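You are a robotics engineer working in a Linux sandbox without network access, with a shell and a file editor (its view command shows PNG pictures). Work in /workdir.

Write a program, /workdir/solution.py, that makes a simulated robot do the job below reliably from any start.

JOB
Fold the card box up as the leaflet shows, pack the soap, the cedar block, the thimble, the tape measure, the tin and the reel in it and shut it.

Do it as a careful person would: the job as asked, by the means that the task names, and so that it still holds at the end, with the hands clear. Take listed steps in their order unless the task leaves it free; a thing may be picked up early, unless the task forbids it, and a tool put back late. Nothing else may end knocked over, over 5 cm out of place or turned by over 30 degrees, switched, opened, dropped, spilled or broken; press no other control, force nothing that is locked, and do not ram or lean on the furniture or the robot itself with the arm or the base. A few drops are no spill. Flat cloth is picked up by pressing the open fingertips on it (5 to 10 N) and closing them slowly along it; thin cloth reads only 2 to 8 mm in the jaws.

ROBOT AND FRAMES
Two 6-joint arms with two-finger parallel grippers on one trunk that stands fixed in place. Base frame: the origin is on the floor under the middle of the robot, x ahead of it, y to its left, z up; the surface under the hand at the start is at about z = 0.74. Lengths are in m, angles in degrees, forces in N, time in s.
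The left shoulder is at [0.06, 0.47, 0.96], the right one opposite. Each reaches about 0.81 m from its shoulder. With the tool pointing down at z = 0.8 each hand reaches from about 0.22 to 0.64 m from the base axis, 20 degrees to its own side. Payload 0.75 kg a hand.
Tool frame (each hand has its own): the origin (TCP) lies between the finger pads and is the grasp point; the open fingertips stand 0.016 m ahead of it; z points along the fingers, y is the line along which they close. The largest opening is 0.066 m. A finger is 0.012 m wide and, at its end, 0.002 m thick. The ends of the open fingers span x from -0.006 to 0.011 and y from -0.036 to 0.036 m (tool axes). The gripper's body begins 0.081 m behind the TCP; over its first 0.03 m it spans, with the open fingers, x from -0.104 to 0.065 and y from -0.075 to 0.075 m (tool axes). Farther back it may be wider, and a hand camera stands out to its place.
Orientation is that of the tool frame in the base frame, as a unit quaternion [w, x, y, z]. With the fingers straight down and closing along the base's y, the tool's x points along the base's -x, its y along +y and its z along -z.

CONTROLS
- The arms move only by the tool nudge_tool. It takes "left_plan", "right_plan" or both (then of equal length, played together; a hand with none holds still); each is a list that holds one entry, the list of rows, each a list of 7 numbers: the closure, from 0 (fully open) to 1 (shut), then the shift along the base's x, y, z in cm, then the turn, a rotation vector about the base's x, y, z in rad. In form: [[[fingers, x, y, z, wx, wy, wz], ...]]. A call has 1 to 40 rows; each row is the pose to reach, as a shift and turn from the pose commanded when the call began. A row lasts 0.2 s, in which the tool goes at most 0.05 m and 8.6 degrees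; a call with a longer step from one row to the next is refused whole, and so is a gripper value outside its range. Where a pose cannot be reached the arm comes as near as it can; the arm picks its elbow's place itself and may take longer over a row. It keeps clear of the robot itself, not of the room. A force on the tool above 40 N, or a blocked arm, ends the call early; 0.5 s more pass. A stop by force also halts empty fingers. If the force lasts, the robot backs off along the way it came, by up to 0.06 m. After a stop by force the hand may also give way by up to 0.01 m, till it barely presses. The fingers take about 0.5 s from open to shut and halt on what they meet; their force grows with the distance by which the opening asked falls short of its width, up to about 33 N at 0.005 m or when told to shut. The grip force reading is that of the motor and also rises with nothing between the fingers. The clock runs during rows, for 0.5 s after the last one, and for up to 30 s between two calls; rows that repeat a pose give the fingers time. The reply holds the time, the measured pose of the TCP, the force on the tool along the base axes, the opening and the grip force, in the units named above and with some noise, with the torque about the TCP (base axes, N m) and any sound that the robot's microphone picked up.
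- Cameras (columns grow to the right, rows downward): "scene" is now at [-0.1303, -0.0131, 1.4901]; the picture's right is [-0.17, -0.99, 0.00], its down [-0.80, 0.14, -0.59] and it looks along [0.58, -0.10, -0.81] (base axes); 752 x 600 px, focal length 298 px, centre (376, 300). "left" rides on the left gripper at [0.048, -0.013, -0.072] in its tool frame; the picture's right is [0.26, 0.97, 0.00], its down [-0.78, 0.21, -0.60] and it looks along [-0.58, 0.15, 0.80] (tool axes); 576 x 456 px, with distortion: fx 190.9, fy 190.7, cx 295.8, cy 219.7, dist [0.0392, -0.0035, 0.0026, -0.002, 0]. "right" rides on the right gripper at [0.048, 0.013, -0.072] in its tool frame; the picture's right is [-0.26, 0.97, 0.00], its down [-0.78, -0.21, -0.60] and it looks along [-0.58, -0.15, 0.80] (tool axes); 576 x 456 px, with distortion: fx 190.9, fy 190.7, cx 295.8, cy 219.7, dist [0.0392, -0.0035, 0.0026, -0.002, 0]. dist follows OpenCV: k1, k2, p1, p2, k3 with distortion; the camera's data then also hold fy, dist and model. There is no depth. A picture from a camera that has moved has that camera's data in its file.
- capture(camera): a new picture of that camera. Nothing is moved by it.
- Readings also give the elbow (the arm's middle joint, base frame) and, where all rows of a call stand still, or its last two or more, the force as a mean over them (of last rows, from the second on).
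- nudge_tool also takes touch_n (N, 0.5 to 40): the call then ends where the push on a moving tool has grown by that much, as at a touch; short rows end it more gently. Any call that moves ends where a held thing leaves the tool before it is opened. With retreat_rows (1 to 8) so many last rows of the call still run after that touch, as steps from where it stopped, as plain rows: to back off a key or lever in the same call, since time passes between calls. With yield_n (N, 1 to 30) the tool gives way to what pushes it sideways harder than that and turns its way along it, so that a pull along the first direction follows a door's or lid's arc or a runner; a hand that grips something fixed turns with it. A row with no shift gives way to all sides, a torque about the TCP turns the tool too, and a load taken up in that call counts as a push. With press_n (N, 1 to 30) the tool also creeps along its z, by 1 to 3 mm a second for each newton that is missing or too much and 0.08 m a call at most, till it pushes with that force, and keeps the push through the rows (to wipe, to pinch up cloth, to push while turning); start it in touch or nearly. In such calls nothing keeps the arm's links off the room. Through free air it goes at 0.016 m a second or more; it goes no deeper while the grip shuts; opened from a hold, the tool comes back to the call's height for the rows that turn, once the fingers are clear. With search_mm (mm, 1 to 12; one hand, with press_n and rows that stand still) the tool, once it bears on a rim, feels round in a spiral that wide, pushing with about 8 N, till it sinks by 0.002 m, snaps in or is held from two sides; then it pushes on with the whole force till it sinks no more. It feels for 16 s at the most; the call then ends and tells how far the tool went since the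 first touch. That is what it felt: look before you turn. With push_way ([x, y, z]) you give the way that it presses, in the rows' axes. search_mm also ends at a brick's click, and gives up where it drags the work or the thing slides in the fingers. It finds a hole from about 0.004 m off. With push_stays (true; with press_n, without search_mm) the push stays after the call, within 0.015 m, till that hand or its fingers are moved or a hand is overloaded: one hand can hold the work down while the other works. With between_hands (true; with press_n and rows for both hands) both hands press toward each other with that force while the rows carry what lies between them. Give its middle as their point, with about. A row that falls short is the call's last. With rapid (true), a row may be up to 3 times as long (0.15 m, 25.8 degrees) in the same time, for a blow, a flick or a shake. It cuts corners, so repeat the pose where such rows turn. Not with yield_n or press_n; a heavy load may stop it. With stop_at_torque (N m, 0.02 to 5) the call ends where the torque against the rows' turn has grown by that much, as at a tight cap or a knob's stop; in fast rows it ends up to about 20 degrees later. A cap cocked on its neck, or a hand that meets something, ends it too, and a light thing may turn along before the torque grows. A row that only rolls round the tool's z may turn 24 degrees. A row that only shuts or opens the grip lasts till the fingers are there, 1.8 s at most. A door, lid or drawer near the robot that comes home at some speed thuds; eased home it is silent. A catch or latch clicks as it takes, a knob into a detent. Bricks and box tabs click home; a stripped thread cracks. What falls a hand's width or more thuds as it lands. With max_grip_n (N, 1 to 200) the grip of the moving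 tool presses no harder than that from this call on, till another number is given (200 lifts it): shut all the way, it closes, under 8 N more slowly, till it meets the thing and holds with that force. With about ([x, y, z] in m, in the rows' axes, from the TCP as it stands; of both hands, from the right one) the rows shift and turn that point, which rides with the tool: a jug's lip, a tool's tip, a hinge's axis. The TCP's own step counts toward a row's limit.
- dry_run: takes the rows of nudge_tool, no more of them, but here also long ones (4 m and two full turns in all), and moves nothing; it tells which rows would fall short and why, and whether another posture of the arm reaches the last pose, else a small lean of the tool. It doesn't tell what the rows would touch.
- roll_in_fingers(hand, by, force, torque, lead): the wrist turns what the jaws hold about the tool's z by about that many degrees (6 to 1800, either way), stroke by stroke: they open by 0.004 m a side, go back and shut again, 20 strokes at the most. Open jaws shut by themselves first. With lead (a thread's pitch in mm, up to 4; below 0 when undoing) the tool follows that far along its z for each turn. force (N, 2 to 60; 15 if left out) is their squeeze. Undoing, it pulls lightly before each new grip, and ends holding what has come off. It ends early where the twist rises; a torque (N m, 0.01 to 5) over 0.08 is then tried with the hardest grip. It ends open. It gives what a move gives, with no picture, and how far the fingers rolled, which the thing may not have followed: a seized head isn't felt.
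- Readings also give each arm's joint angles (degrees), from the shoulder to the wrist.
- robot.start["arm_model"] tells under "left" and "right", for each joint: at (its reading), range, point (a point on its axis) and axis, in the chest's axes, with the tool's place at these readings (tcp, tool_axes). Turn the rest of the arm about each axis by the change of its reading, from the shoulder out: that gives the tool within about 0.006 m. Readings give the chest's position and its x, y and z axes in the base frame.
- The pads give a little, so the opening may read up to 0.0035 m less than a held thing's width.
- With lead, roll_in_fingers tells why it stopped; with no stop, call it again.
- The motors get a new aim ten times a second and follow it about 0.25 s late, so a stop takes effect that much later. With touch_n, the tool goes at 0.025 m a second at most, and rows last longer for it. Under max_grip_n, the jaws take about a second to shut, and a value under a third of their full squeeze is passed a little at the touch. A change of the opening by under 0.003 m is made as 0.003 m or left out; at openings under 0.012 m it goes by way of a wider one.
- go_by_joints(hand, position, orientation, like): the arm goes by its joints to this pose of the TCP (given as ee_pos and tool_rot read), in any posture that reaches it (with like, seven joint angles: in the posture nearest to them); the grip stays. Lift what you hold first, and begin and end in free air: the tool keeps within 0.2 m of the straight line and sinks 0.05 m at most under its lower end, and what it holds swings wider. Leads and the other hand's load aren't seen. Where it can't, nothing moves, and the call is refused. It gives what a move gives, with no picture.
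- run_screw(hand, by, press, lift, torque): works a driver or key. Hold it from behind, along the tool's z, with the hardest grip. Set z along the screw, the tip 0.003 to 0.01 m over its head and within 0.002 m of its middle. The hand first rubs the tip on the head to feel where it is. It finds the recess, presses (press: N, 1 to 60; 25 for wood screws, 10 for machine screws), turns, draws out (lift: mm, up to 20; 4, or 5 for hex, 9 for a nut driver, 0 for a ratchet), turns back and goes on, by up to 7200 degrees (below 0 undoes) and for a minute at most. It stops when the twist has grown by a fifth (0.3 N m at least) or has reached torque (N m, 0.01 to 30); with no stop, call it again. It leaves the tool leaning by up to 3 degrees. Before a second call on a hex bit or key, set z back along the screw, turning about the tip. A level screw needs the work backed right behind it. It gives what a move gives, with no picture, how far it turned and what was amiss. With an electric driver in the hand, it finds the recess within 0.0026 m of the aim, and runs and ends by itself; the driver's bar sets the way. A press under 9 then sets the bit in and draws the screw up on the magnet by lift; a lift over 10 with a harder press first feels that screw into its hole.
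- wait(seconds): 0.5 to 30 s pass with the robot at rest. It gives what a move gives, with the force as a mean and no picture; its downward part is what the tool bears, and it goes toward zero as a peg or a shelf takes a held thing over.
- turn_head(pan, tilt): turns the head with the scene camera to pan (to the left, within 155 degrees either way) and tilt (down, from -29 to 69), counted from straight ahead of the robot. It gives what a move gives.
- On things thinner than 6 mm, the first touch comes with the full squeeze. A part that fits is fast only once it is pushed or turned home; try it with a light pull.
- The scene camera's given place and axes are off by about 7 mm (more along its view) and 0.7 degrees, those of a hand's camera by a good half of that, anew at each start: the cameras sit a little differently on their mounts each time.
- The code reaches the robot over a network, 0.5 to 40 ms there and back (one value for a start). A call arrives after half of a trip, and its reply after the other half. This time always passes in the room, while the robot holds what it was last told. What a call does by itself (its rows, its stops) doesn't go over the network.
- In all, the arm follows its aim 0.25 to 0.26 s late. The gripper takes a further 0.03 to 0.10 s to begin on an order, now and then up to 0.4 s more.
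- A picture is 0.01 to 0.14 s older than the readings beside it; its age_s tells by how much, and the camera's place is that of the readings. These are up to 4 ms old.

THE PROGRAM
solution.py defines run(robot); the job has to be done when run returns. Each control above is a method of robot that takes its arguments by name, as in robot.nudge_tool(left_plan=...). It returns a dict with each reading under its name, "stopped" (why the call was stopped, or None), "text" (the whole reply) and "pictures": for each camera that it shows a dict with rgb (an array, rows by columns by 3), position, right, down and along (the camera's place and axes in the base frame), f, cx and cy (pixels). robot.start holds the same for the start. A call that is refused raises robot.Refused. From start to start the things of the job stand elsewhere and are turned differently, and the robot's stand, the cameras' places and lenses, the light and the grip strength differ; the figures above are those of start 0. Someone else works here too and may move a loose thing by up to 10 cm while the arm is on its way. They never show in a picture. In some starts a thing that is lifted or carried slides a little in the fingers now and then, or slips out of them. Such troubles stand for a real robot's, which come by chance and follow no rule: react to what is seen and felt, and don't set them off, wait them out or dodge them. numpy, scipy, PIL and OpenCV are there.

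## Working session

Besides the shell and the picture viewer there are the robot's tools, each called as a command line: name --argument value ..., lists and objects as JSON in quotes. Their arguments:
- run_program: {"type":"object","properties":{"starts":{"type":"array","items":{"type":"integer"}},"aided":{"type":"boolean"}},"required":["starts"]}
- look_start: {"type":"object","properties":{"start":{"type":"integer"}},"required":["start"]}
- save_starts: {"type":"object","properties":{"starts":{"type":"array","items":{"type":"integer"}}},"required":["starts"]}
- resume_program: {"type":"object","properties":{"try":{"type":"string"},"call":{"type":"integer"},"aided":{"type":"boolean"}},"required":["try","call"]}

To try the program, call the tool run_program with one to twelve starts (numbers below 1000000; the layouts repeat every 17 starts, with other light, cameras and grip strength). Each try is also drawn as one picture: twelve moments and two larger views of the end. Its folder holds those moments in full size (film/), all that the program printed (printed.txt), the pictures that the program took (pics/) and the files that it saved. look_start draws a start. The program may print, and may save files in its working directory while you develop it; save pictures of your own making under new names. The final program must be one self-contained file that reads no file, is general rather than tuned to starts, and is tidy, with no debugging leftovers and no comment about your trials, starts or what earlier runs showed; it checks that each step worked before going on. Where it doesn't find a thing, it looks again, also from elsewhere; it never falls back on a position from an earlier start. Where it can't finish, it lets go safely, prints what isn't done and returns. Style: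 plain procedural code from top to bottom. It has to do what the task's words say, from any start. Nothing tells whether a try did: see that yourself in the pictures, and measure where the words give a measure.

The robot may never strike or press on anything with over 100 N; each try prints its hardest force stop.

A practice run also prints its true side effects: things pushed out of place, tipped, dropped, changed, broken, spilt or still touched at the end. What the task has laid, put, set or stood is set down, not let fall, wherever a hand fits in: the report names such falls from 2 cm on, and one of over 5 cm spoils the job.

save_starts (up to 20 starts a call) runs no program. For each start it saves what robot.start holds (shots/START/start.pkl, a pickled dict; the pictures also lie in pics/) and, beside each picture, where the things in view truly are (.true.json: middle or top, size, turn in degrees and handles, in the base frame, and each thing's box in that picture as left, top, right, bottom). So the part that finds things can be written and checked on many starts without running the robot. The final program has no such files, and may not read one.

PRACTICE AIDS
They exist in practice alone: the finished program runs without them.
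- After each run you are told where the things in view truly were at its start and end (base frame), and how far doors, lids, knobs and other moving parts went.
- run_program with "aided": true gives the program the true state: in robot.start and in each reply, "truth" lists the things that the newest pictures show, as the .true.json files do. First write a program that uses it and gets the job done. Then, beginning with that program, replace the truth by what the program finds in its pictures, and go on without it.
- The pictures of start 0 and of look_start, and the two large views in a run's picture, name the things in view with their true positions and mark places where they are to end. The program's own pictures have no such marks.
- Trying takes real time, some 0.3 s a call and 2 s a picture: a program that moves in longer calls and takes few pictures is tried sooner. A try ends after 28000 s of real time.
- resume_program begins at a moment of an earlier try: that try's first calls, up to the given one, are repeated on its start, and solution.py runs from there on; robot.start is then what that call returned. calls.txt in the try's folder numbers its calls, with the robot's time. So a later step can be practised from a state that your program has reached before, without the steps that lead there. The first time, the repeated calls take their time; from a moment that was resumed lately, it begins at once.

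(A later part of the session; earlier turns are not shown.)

View /workdir/dev/v.png

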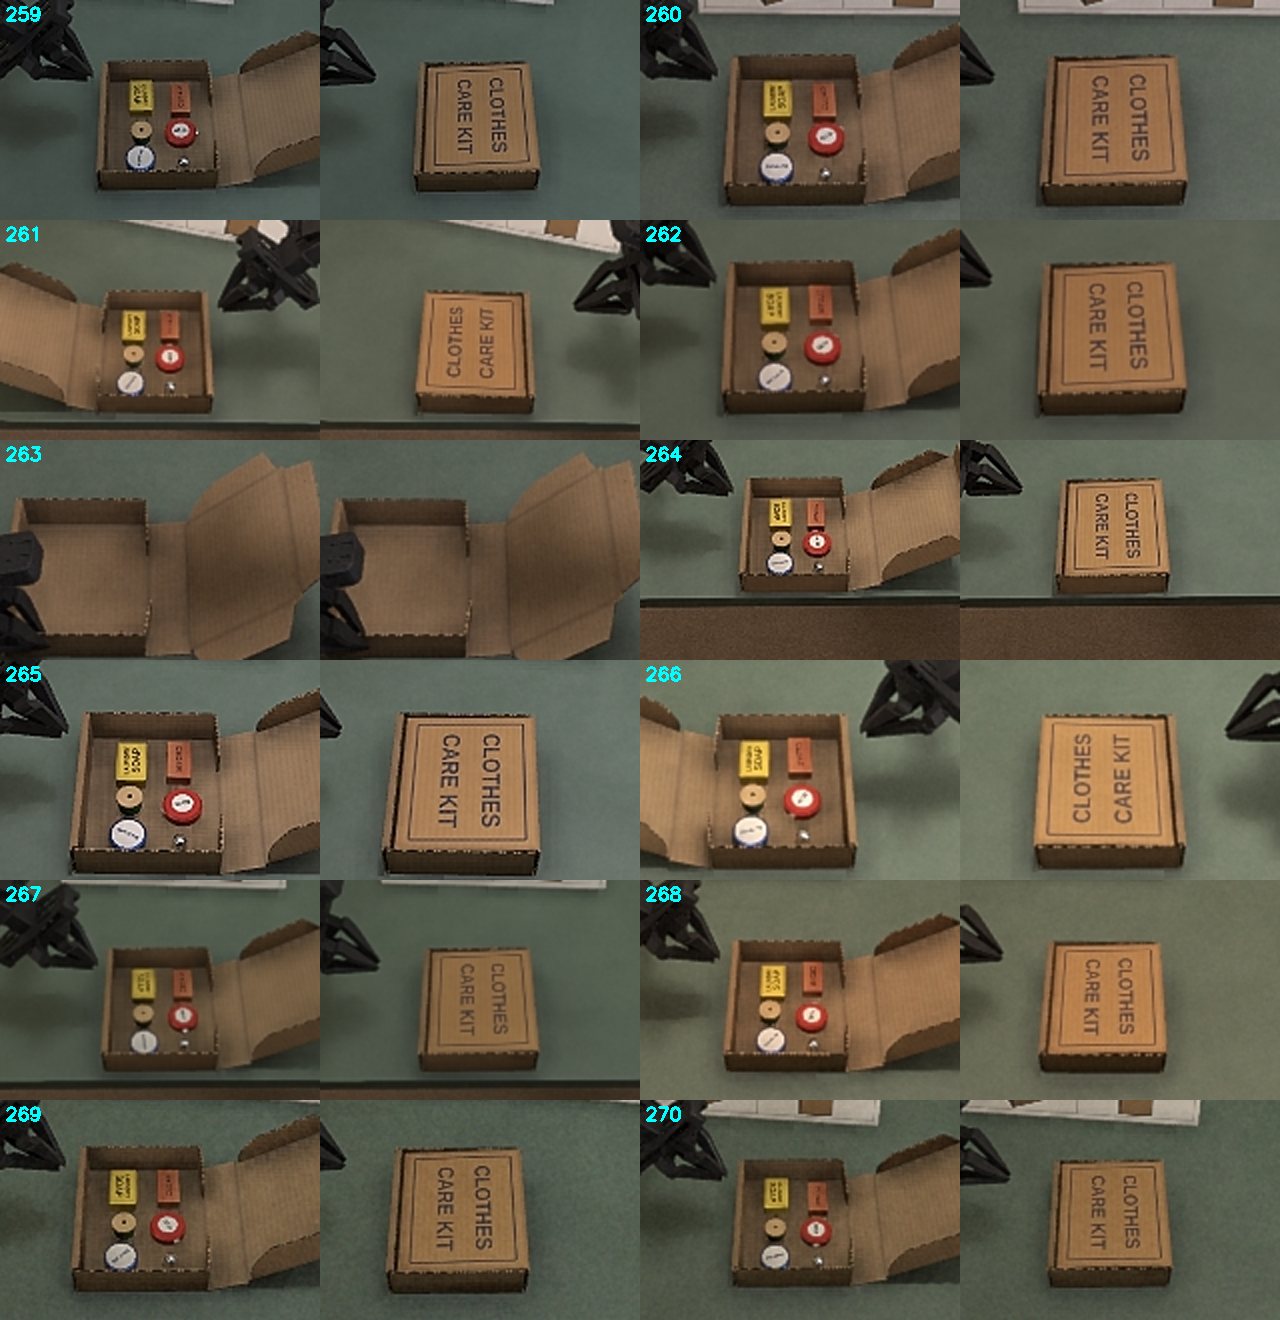

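View /workdir/runs/120_start263/film.png

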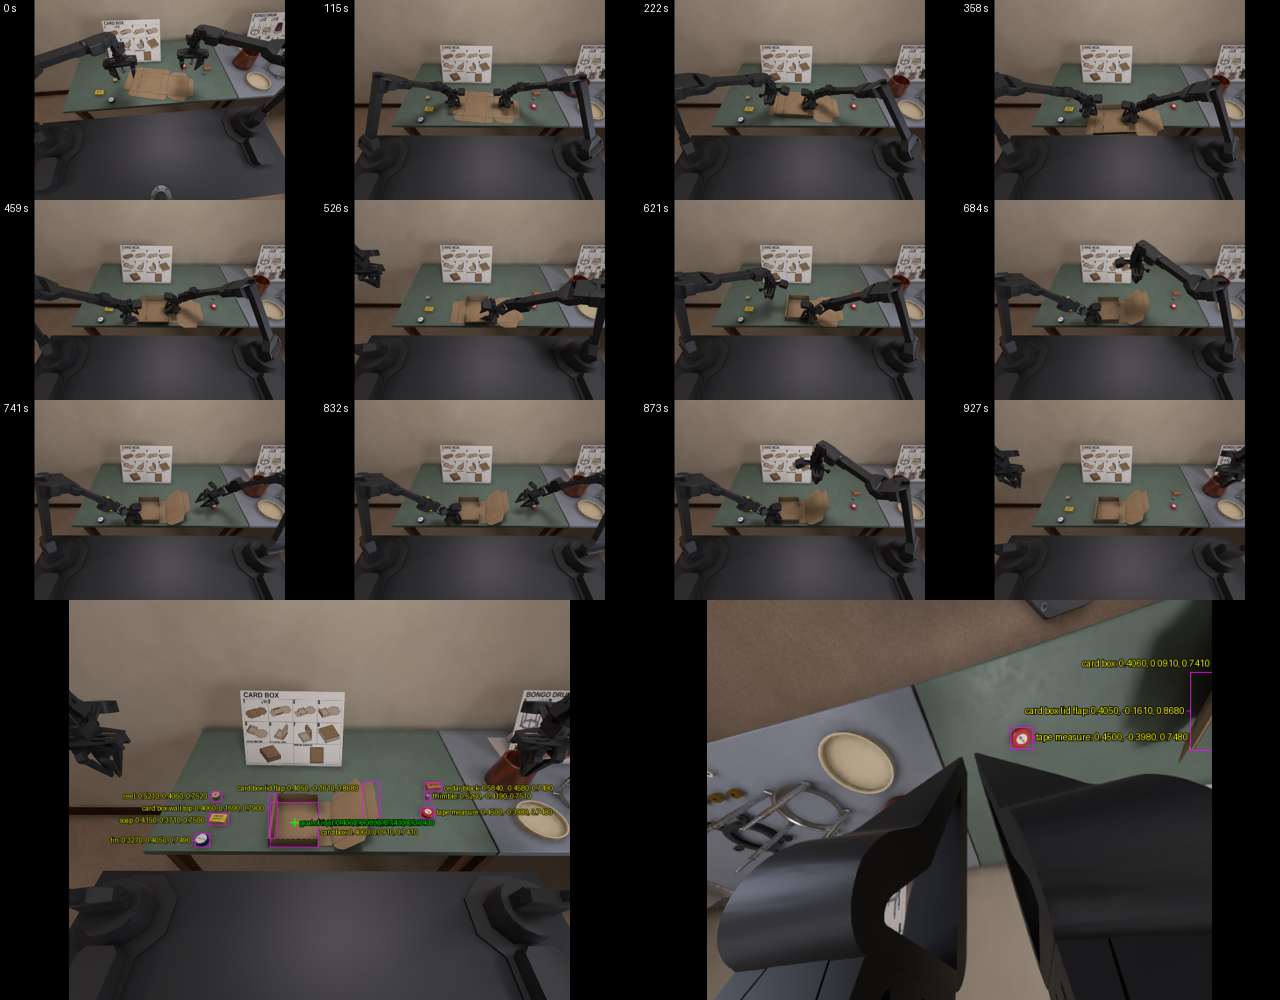

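```bash
cd /workdir && grep -n "^def " solution.py | awk -F'[: (]' '{printf "%s:%s ", $1,$3}'; echo; ls src; cat dev/pp.py; cat dev/fin.sh; cat dev/ed.py
```

```text
29:unit 33:cs 37:wrap 41:rot 45:rotvec 49:frame 56:chain 71:inverse 93:call 104:reading 109:joints 116:here 121:width 125:closure 129:solve 136:command 148:drive 157:jump 168:resume 176:play 202:move 227:go 231:bear_down 238:settle 280:rim_points 292:crease_twist 303:box_frame 309:at 314:toward 319:hinge 324:placements 332:rim 337:in_box_frame 341:panel 355:table_tint 364:take 384:shifted 388:camera 397:project 408:sample 415:is_card 419:is_table 423:cast 434:normals_in_picture 443:visible_edges 464:profiles 469:edge_strength 481:peak 489:fit 500:refine 537:landmarks 552:agreement 566:search 573:search_pose 582:matched 595:finger_mount 617:look 653:top_view 660:disc 664:largest 671:survey 686:find_blank 703:outside_of 710:others 716:locate 771:clear_height 778:way_up 786:posture 808:leave 820:arrive 828:reachable 837:choose 843:confirm 851:approach 862:stand_back 870:overview 876:unfitted 881:calibrate 912:spot_things 922:seek 939:find 944:room 952:is_in_box 956:is_on_card 962:is_hemmed_in 969:grasps 986:parking_places 995:route 1003:carrying_path 1010:plan_carry 1034:pick 1069:put 1082:nearest_hand 1086:set_aside 1105:clear_table 1123:grip 1133:inward 1138:watch 1152:watch_lid 1157:is_at 1161:pin 1175:let_go 1184:slide 1204:hold_floor 1209:braced 1215:wall_pose 1228:clamp 1245:press_wall 1250:tow 1269:present 1293:pinching 1300:inset_of 1305:straddle 1318:crack 1344:sweep 1378:fold_side 1389:fold_ear 1414:slanted 1420:fold_front 1450:roll_wall 1487:seat_tabs 1514:raise_lid 1541:bend_wing 1569:take_panel 1578:squeeze_wing 1605:bend_flap 1642:place_box 1649:uncover 1658:pack 1697:lower_lid 1739:outside 1745:fork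 1750:lower_fingertip 1756:tuck_flap 1791:shut_lid 1825:begin 1832:withdraw 1856:hands_off 1866:achieve 1886:run 
1_arms.py
2_sight.py
3_table.py
4_about.py
5_things.py
6_holding.py
7_folding.py
8_lid.py
9_main.py
# pp.py COLS SCALE rundir name name ... : the program's own pictures side by side
import sys,cv2,numpy as np
ims=[]; s=float(sys.argv[2]); d=sys.argv[3]
for k in sys.argv[4:]:
    im=cv2.imread(f'/workdir/runs/{d}/pics/{k}.png')
    if 'scene' in k: im=cv2.resize(im[190:418,232:520],(576,456),interpolation=cv2.INTER_CUBIC)
    im=cv2.resize(im,(int(576*s),int(456*s)),interpolation=cv2.INTER_AREA)
    cv2.putText(im,k,(5,20),0,.6,(255,255,0),2); ims.append(im)
c=int(sys.argv[1])
while len(ims)%c: ims.append(0*ims[0])
cv2.imwrite('/workdir/dev/v.png',np.vstack([np.hstack(ims[i:i+c]) for i in range(0,len(ims),c)]))
#!/bin/bash
# the final program: the sources without the status lines
cd /workdir; cat src/[1-9]_*.py | grep -v '^ *status(' > solution.py; python3 -m py_compile solution.py; wc -l solution.py
def sub(f,a,b):
    import glob; f=glob.glob('/workdir/src/%s_*.py'%f)[0] if len(str(f))==1 else f
    s=open(f).read(); assert s.count(a)==1,(f,a,s.count(a)); open(f,'w').write(s.replace(a,b))
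def func(f,name,new):
    import glob,re; f=glob.glob('/workdir/src/%s_*.py'%f)[0]; s=open(f).read(); i=s.index('\ndef %s('%name)+1
    m=re.search(r'\n\n\n(?=\S)',s[i:]); j=i+m.start() if m else len(s.rstrip('\n')); open(f,'w').write(s[:i]+new.strip('\n')+s[j:])
```

```bash
cd /workdir && sed -n 1514,1540p solution.py; sed -n 1138,1160p solution.py; sed -n 255,345p solution.py; sed -n 489,652p solution.py
```

```text
def raise_lid():
    """The front hand tips the card up, so that the lid hand can get under the flap and raise back wall and lid."""
    hand, holder = S['lid'], S['front']

    def pose(back, lid, reach, slope):
        (axes, origin), (c, s) = panel('lid', {'back': back, 'lid': lid}), cs(slope)
        return grip(axes @ [0, reach, 0] + origin + .002 * UP, -Y * c - UP * s, UP * c - Y * s, .06, X)

    def poses(slope):
        return ([pose(start, 0, .36, slope), pose(start, 0, .303, slope)]
                + [pose(a, 0, np.interp(a, [0, 30], [.303, .28]), slope) for a in np.linspace(start + 3, 90, 30)]
                + [pose(90, a, .28, slope) for a in (8, 16, 24, 32, 14)]
                + [pose(a, 12, .28, slope) for a in np.linspace(85, 40, 8)] + [pose(38, 10, .36, slope)])

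    start = max(0, S['state']['back'] - 6)
    tow(.41, .085, 0)
    path = approach(hand, (45, 40, 50), poses, .002)
    move({holder: [wall_pose(90, UP, .04 * (start < 5))]}, step=.004)
    move({hand: path[1:2]}, step=.008)
    press_wall(90, 12)
    move({hand: path[2:-10]})
    call('wait', seconds=10)
    move({hand: path[-10:]})
    S['state'].update(back=44, lid=14)
    watch('back', 'lid')


def watch(*creases):
    """Measures creases, with a hand's camera as near to the vantage of the first of them as the arm allows."""
    first = creases[0] if creases else 'front'
    role, y, lean = VANTAGES[first.removeprefix('near ').removeprefix('far ')]
    hand, height = S[role], clear_height()
    best = at(CREASES[first][1][0] if first.endswith('side') else 0, y, height + .04 * (height > .13))
    home, tool = np.array([.35, .3 * SIDE[hand], best[2]]), frame(lean * toward(inward(hand)) - UP, toward(-inward(hand)))
    tips = (tip for tip in np.linspace(best, home, 15) if posture(hand, [(tip, tool)], [0]) is not None)
    let_go(hand)
    jump(hand, next(tips, home), tool)
    go(hand, grip=.9)
    look([hand], creases)


def watch_lid():
    stand_back(S['lid'])
    watch('flap', 'back', 'lid')


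def is_at(goal):
    return np.all(np.abs(S['state']['pose'] - goal) * (2 if S['troubles'] else 1) < [.007, .015, 3])


# panel: its parent, a point of its crease, the way in which it leaves the crease when flat
CREASES = {'front': ('floor', (0, -.0815), (0, -1)), 'top': ('front', (0, -.1295), (0, -1)),
           'inner': ('top', (0, -.1365), (0, -1)), 'back': ('floor', (0, .0815), (0, 1)),
           'lid': ('back', (0, .1297), (0, 1)), 'flap': ('lid', (0, .2828), (0, 1))}
SHAPES = {name: [(-a, y0), (a, y0), (b, y1), (-b, y1)] for name, (a, y0, b, y1) in {
    'floor': (.0965, -.0815, .0965, .0815), 'front': (.0965, -.0815, .0965, -.1295),
    'top': (.0965, -.1295, .0935, -.1365), 'inner': (.0935, -.1365, .090, -.1845),
    'back': (.0965, .0815, .0965, .1297), 'lid': (.0917, .1297, .0917, .2828),
    'flap': (.086, .2828, .075, .322)}.items()}
ENDS = {'near': 1, 'far': -1}
for end, sign in ENDS.items():
    for part, parent, point, way, corners in (
            ('side', 'floor', (.0965, 0), (sign, 0), [(.0965, -.0785), (.145, -.0785), (.145, .0785), (.0965, .0785)]),
            ('front ear', end + ' side', (.12, -.0785), (0, -1),
             [(.0995, -.0785), (.0995, -.1365), (.130, -.1365), (.1415, -.120), (.143, -.0785)]),
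            ('back ear', end + ' side', (.12, .0785), (0, 1),
             [(.0995, .0785), (.0995, .1325), (.131, .1325), (.142, .116), (.143, .0785)]),
            ('wing', 'lid', (.0917, .2), (sign, 0),
             [(.0917, .133), (.118, .153), (.1317, .178), (.1317, .258), (.0917, .275)])):
        CREASES[f'{end} {part}'] = parent, (sign * point[0], point[1]), way
        SHAPES[f'{end} {part}'] = [(sign * x, y) for x, y in corners]
CORNERS = np.array([[(x, y, CARD / 2, 1) for x, y in (shape + shape[-1:])[:5]] for shape in SHAPES.values()])
SPACING = .006


def rim_points():
    """Points along all panel edges: panel number, flat place and outward direction."""
    found = []
    for number, corners in enumerate(CORNERS):
        for a, b in zip(corners, np.roll(corners, -1, 0)):
            count = int(np.linalg.norm(b - a) / SPACING)
            for t in (np.arange(count) + .5) / max(count, 1):
                out = unit([a[1] - b[1], b[0] - a[0], 0, 0])
                found.append((number, a + t * (b - a), out * np.sign(out @ (a - corners.mean(0)))))
    return [np.array(column) for column in zip(*found)]


def crease_twist(point, way):
    twist = np.zeros((4, 4))
    twist[2, :2], twist[:2, 2] = way, np.negative(way)
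    twist[:3, 3] = -twist[:3, :3] @ [*point, CARD / 2]
    return twist


RIM_PANEL, RIM_POINT, RIM_OUT = rim_points()
TWISTS = {name: crease_twist(point, way) for name, (_, point, way) in CREASES.items()}


def box_frame(pose):
    """pose: x, y toward the front hand's side, and turn in degrees."""
    (c, s), m = cs(pose[2]), SIDE[S['front']]
    return np.array([[-c, s, 0, pose[0]], [-m * s, -m * c, 0, m * pose[1]], [0, 0, 1, TABLE], [0, 0, 0, 1]])


def at(*point):
    """A point of the box frame in the base frame."""
    return box_frame(S['state']['pose'])[:3] @ [*point, 1]


def toward(vector):
    """A direction of the box frame in the base frame."""
    return box_frame(S['state']['pose'])[:3, :3] @ vector


def hinge(name, angle):
    c, s = cs(angle)
    return np.eye(4) + s * TWISTS[name] + (1 - c) * TWISTS[name] @ TWISTS[name]


def placements(state):
    """For each panel the matrix from flat coordinates to the base frame."""
    placed = {'floor': box_frame(state['pose'])}
    for name, (parent, _, _) in CREASES.items():
        placed[name] = placed[parent] @ hinge(name, state[name])
    return np.array([placed[name] for name in SHAPES])


def rim():
    """Points along all edges of the box as it stands."""
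    return np.einsum('nij,nj->ni', placements(S['state'])[RIM_PANEL, :3], RIM_POINT)


def in_box_frame(point):
    return np.linalg.solve(box_frame(S['state']['pose']), [*point, 1])[:3]


def panel(name, angles):
    """Axes and origin of a panel's flat coordinates in the box frame, with some angles changed."""
    matrix = np.eye(4)
    while name != 'floor':
        matrix = hinge(name, angles.get(name, S['state'][name])) @ matrix
def fit(misses, start, slack, softness):
    """Robust least squares for a vector that is expected within slack of zero."""
    x, base = start, misses(start)
    slopes = np.column_stack([(misses(start + .01 * d) - base) / .01 for d in np.diag(slack)])
    for _ in range(8):
        weight = .2 / (1 + ((base + slopes @ ((x - start) / slack)) / softness)**2)
        target = slopes @ (start / slack) - base
        x = slack * np.linalg.solve(slopes.T @ (weight[:, None] * slopes) + np.eye(len(x)), slopes.T @ (weight * target))
    return x


def refine(views, slack, reaches=(6, 4, 3)):
    """Moves the parts of the state named in slack till the box's edges lie on those in the pictures."""
    prior = dict(S['state'])
    slacks = [np.atleast_1d(v) for v in slack.values()] + [np.repeat([.0006, .003], 3)] * len(views)
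    splits = np.cumsum([len(v) for v in slacks])[:-1]

    def unpack(x):
        parts = np.split(x, splits)
        changed = {key: prior[key] + part.reshape(np.shape(prior[key])) for key, part in zip(slack, parts)}
        return {**prior, **changed}, parts[len(slack):]

    def misses(x):
        state, wobbles = unpack(x)
        placed, result = placements(state), [np.zeros(0)]
        for view, wobble, (number, flat, target, normal) in zip(views, wobbles, matches):
            points = np.einsum('nij,nj->ni', placed[number, :3], flat)
            result.append(((project(view, points, *shifted(*camera(view, state), wobble)) - target) * normal).sum(1))
        return np.concatenate(result)

    x = np.zeros(sum(map(len, slacks)))
    for reach in reaches:
        matches = []
        for view in views:
            edges = visible_edges(view, S['state'])
            if len(edges['free']):
                offset, strength = peak(*edge_strength(view, edges, reach))
                good = (strength > .3) & (edges['free'] | (reach < 8))
                target = edges['pixel'] + offset[:, None] * edges['normal']
                trust = np.where(edges['free'], 1, .5) / np.hypot(.6, .0007 * view['focal'][0] / edges['distance'])
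                edges = edges['panel'][good], edges['flat'][good], target[good], (edges['normal'] * trust[:, None])[good]
            else:
                edges = edges['panel'], edges['flat'], edges['pixel'], edges['normal']
            matches.append(edges)
        x = fit(misses, x, np.concatenate(slacks), max(1, reach / 4))
        S['state'] = unpack(x)[0]


def landmarks(view):
    """Rays to points around the box, with +1 where the picture shows card before the table and -1 for table."""
    eye = camera(view, S['state'])
    step = 3 if view['name'] == 'scene' else 5
    pixels = np.mgrid[2:view['image'].shape[1]:step, 2:view['image'].shape[0]:step].reshape(2, -1).T
    lens = np.vstack([np.column_stack([np.diag(view['focal']), view['centre']]), UP])
    flat = cv2.undistortPoints(pixels[:, None].astype(float), lens, np.array(view['dist'], float))[:, 0]
    rays = np.column_stack([flat, np.ones(len(flat))]) @ eye[1].T
    ground = eye[0] + rays * ((TABLE - eye[0][2]) / np.minimum(rays[:, 2], -1e-3))[:, None]
    values = view['image'][pixels[:, 1], pixels[:, 0]]
    votes = (is_card(values) & (ground[:, 0] > S['edge'] + .01)).astype(float) - is_table(values)
    keep = (votes != 0) & (ground[:, 0] < .75) & (np.abs(ground[:, 1]) < .45)
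    return eye[0], rays[keep], votes[keep] * step**2


def agreement(views, state):
    """How well the box in this state explains the pictures, in pixels of matched edge."""
    total = 0
    for view in views:
        if 'marks' not in view:
            view['marks'] = landmarks(view)
        origin, rays, votes = view['marks']
        total += votes[cast(placements(state), origin, rays)[0] >= 0].sum() / 8
        edges = visible_edges(view, state)
        if len(edges['free']):
            total += ((edge_strength(view, edges, 1.5)[1].max(1) - .25) * edges['length']).sum()
    return total


def search(views, changes, handicaps=0):
    """Makes that one of the changes to the state which explains the pictures best; returns its number."""
    best = np.argmax(np.array([agreement(views, {**S['state'], **change}) for change in changes]) - handicaps)
    S['state'].update(changes[best])
    return best


def search_pose(views, sizes):
    """Shifts and turns the box, in steps of these sizes, as long as it explains the pictures better."""
    for size in sizes:
        steps = np.diag([size, size, 250 * size])
        for _ in range(6):
            if not search(views, [{'pose': S['state']['pose'] + step} for step in (NONE, *steps, *-steps)]):
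                break


def matched(views):
    """The share of the box's outline before the table that lies where the state puts it."""
    hits = total = 0
    for view in views:
        edges = visible_edges(view, S['state'])
        if len(edges['free']):
            values = profiles(view['image'], edges['pixel'], edges['normal'], 2.5)[1]
            inner, outer = values[:, 0], values[:, -1]
            ground = edges['free'] & (is_table(inner) | is_table(outer))
            hits, total = hits + (ground & is_card(inner)).sum(), total + ground.sum()
    return (hits + 4) / (total + 5)


def finger_mount(views):
    """How a hand's camera really sits, from the edges of the open fingers in its pictures."""
    view, light = views[0], np.mean([np.exp(v['image'][..., 0] - 4) for v in views], 0)
    lines = []
    for s in (1, -1):
        heel, toe = np.array([-.0015, s * OPEN / 2, .016]), np.array([.0082, s * OPEN / 2, .016])
        inner, outer = np.array([-.353, s * .0964, -1]), np.array([.2085, s * .42, -1])
        for a, b, count in ((heel + .0015 * X, toe - .0015 * X, 8), (heel + .002 * inner, heel + .05 * inner, 20),
                            (toe + s * .0025 * Y + .002 * outer, toe + s * .0025 * Y + .03 * outer, 14)):
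            lines += [(p, unit(b - a), unit(p - [.003, s * .037, 0])) for p in np.linspace(a, b, count)]
    points, along, outward = map(np.array, zip(*lines))
    error = np.zeros(6)
    for reach in (30, 20, 12, 8, 5, 3, 3):
        pixels, normals, _ = normals_in_picture(view, points, along, outward, shifted(view['place'], view['axes'], error))
        offsets, values = profiles(light, pixels, normals, reach)
        offset, strength = peak(offsets, gaussian_filter1d(values, 1.6, axis=1, order=1))
        targets, trust = pixels + offset[:, None] * normals, 3 * normals * (strength > .02)[:, None]
        error = fit(lambda e: ((project(view, points, *shifted(view['place'], view['axes'], e)) - targets) * trust).sum(1),
                    error, np.repeat([.004, .005], 3), reach)
    return error


def look(hands, creases=()):
    """Brings the box's pose and these creases up to date, with the scene camera and these hands' cameras."""
    views = [take(name) for name in ('scene', *hands)]
    expected = {name: S['state'][name] for name in CREASES if name in creases}
    rounds = [[{name: angle} for angle in range(-16, 94 if name == 'back' else 130, 4)] for name in expected] * min(2, len(expected))
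    if 'back' in expected and 'lid' in expected:
        rounds.insert(0, [{'back': back, 'lid': lid} for back in range(0, 90, 8) for lid in range(2, 100, 8)])
    for sizes in ((), (.012, .006), (.04, .02, .01, .005)):
        search_pose(views, sizes)
        guess = S['state']['pose']
        for changes in rounds:
            search(views, changes, [sum(1.5 * min(abs(change[name] - expected[name]), 60) for name in change) for change in changes])
        refine(views, {'pose': [.005, .005, 2], **dict.fromkeys(expected, 5)}, (8, 5, 3))
        share = matched(views)
        if share > .7 and np.linalg.norm((S['state']['pose'] - guess)[:2]) < .004:
            break
    if share < .45:
        raise RuntimeError('the box is not as expected')
    return share


# ---------------------------------------------------------------- the table and what stands on it

# length, width, height, whether round, and the test for its colours
THINGS = {
    'soap': (.058, .036, .020, False, lambda light, warm, grey, odd: (warm > .9) & (grey < -1.5)),
    'reel': (.030, .030, .024, True,
             lambda light, warm, grey, odd: (np.abs(odd) > 1).any(-1) & (warm < 1.45) & (grey < .3) & ((warm > .5) | (grey < -.7))),
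    'tin': (.042, .042, .019, True, lambda light, warm, grey, odd: (warm < -.5) | ((light > .3) & (warm < .6) & (grey > .4))),
    'cedar block': (.056, .030, .018, False, lambda light, warm, grey, odd: (warm > 1.45) & (grey > -.1) & (grey < 1.1)),
    'tape measure': (.046, .046, .017, True, lambda light, warm, grey, odd: (warm > 1.6) & (grey > 1.3)),
    'thimble': (.019, .019, .023, True,
                lambda light, warm, grey, odd: (odd[..., ::2] > .7).all(-1) & (light > -.15) & (warm < .9) & (grey > .2))}
SCENE_SLACK = [.015, .01, .02, .012, .012, .012]
```

```bash
cd /workdir && ls runs/120_start263/pics/*.png | sort -V | tail -52 | head -22| xargs -n1 basename | tr '\n' ' '; echo; sed -n 415,475p runs/120_start263/calls.txt | tr '\n' ';'; python3 dev/pp.py 3 .75 120_start263 469_scene 470_left 475_right 487_scene 488_right 497_right
```

```text
378_scene.png 379_left.png 389_scene.png 390_left.png 395_scene.png 396_right.png 405_scene.png 406_left.png 423_scene.png 424_left.png 428_scene.png 429_left.png 451_scene.png 452_left.png 459_scene.png 460_left.png 469_scene.png 470_left.png 474_scene.png 475_right.png 487_scene.png 488_right.png 
415 621.2 s nudge_tool;416 621.2 s capture;417 621.2 s capture;418 624.4 s nudge_tool;419 625.7 s nudge_tool;420 627.5 s nudge_tool;421 630.8 s go_by_joints;422 634.0 s go_by_joints;423 635.3 s nudge_tool;424 635.3 s capture;425 635.3 s capture;426 636.6 s nudge_tool;427 637.4 s nudge_tool;428 639.0 s nudge_tool;429 641.0 s nudge_tool;430 641.7 s nudge_tool;431 642.4 s nudge_tool;432 643.1 s nudge_tool;433 643.8 s nudge_tool;434 643.8 s capture;435 643.9 s capture;436 645.2 s nudge_tool;437 647.1 s go_by_joints;438 648.4 s nudge_tool;439 648.4 s capture;440 648.5 s capture;441 649.6 s nudge_tool;442 650.9 s nudge_tool;443 653.0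 s nudge_tool;444 654.3 s nudge_tool;445 662.6 s nudge_tool;446 673.1 s wait;447 678.4 s nudge_tool;448 679.5 s nudge_tool;449 681.5 s go_by_joints;450 683.6 s nudge_tool;451 683.6 s capture;452 683.6 s capture;453 687.2 s nudge_tool;454 688.0 s nudge_tool;455 688.0 s capture;456 688.0 s capture;457 689.5 s nudge_tool;458 691.9 s go_by_joints;459 693.4 s nudge_tool;460 693.4 s capture;461 693.4 s capture;462 694.5 s nudge_tool;463 695.3 s nudge_tool;464 696.0 s nudge_tool;465 697.3 s nudge_tool;466 699.4 s nudge_tool;467 700.7 s nudge_tool;468 708.8 s nudge_tool;469 719.3 s wait;470 724.6 s nudge_tool;471 725.8 s nudge_tool;472 727.7 s go_by_joints;473 729.9 s nudge_tool;474 729.9 s capture;475 729.9 s capture;# NOTES (dev only)
```

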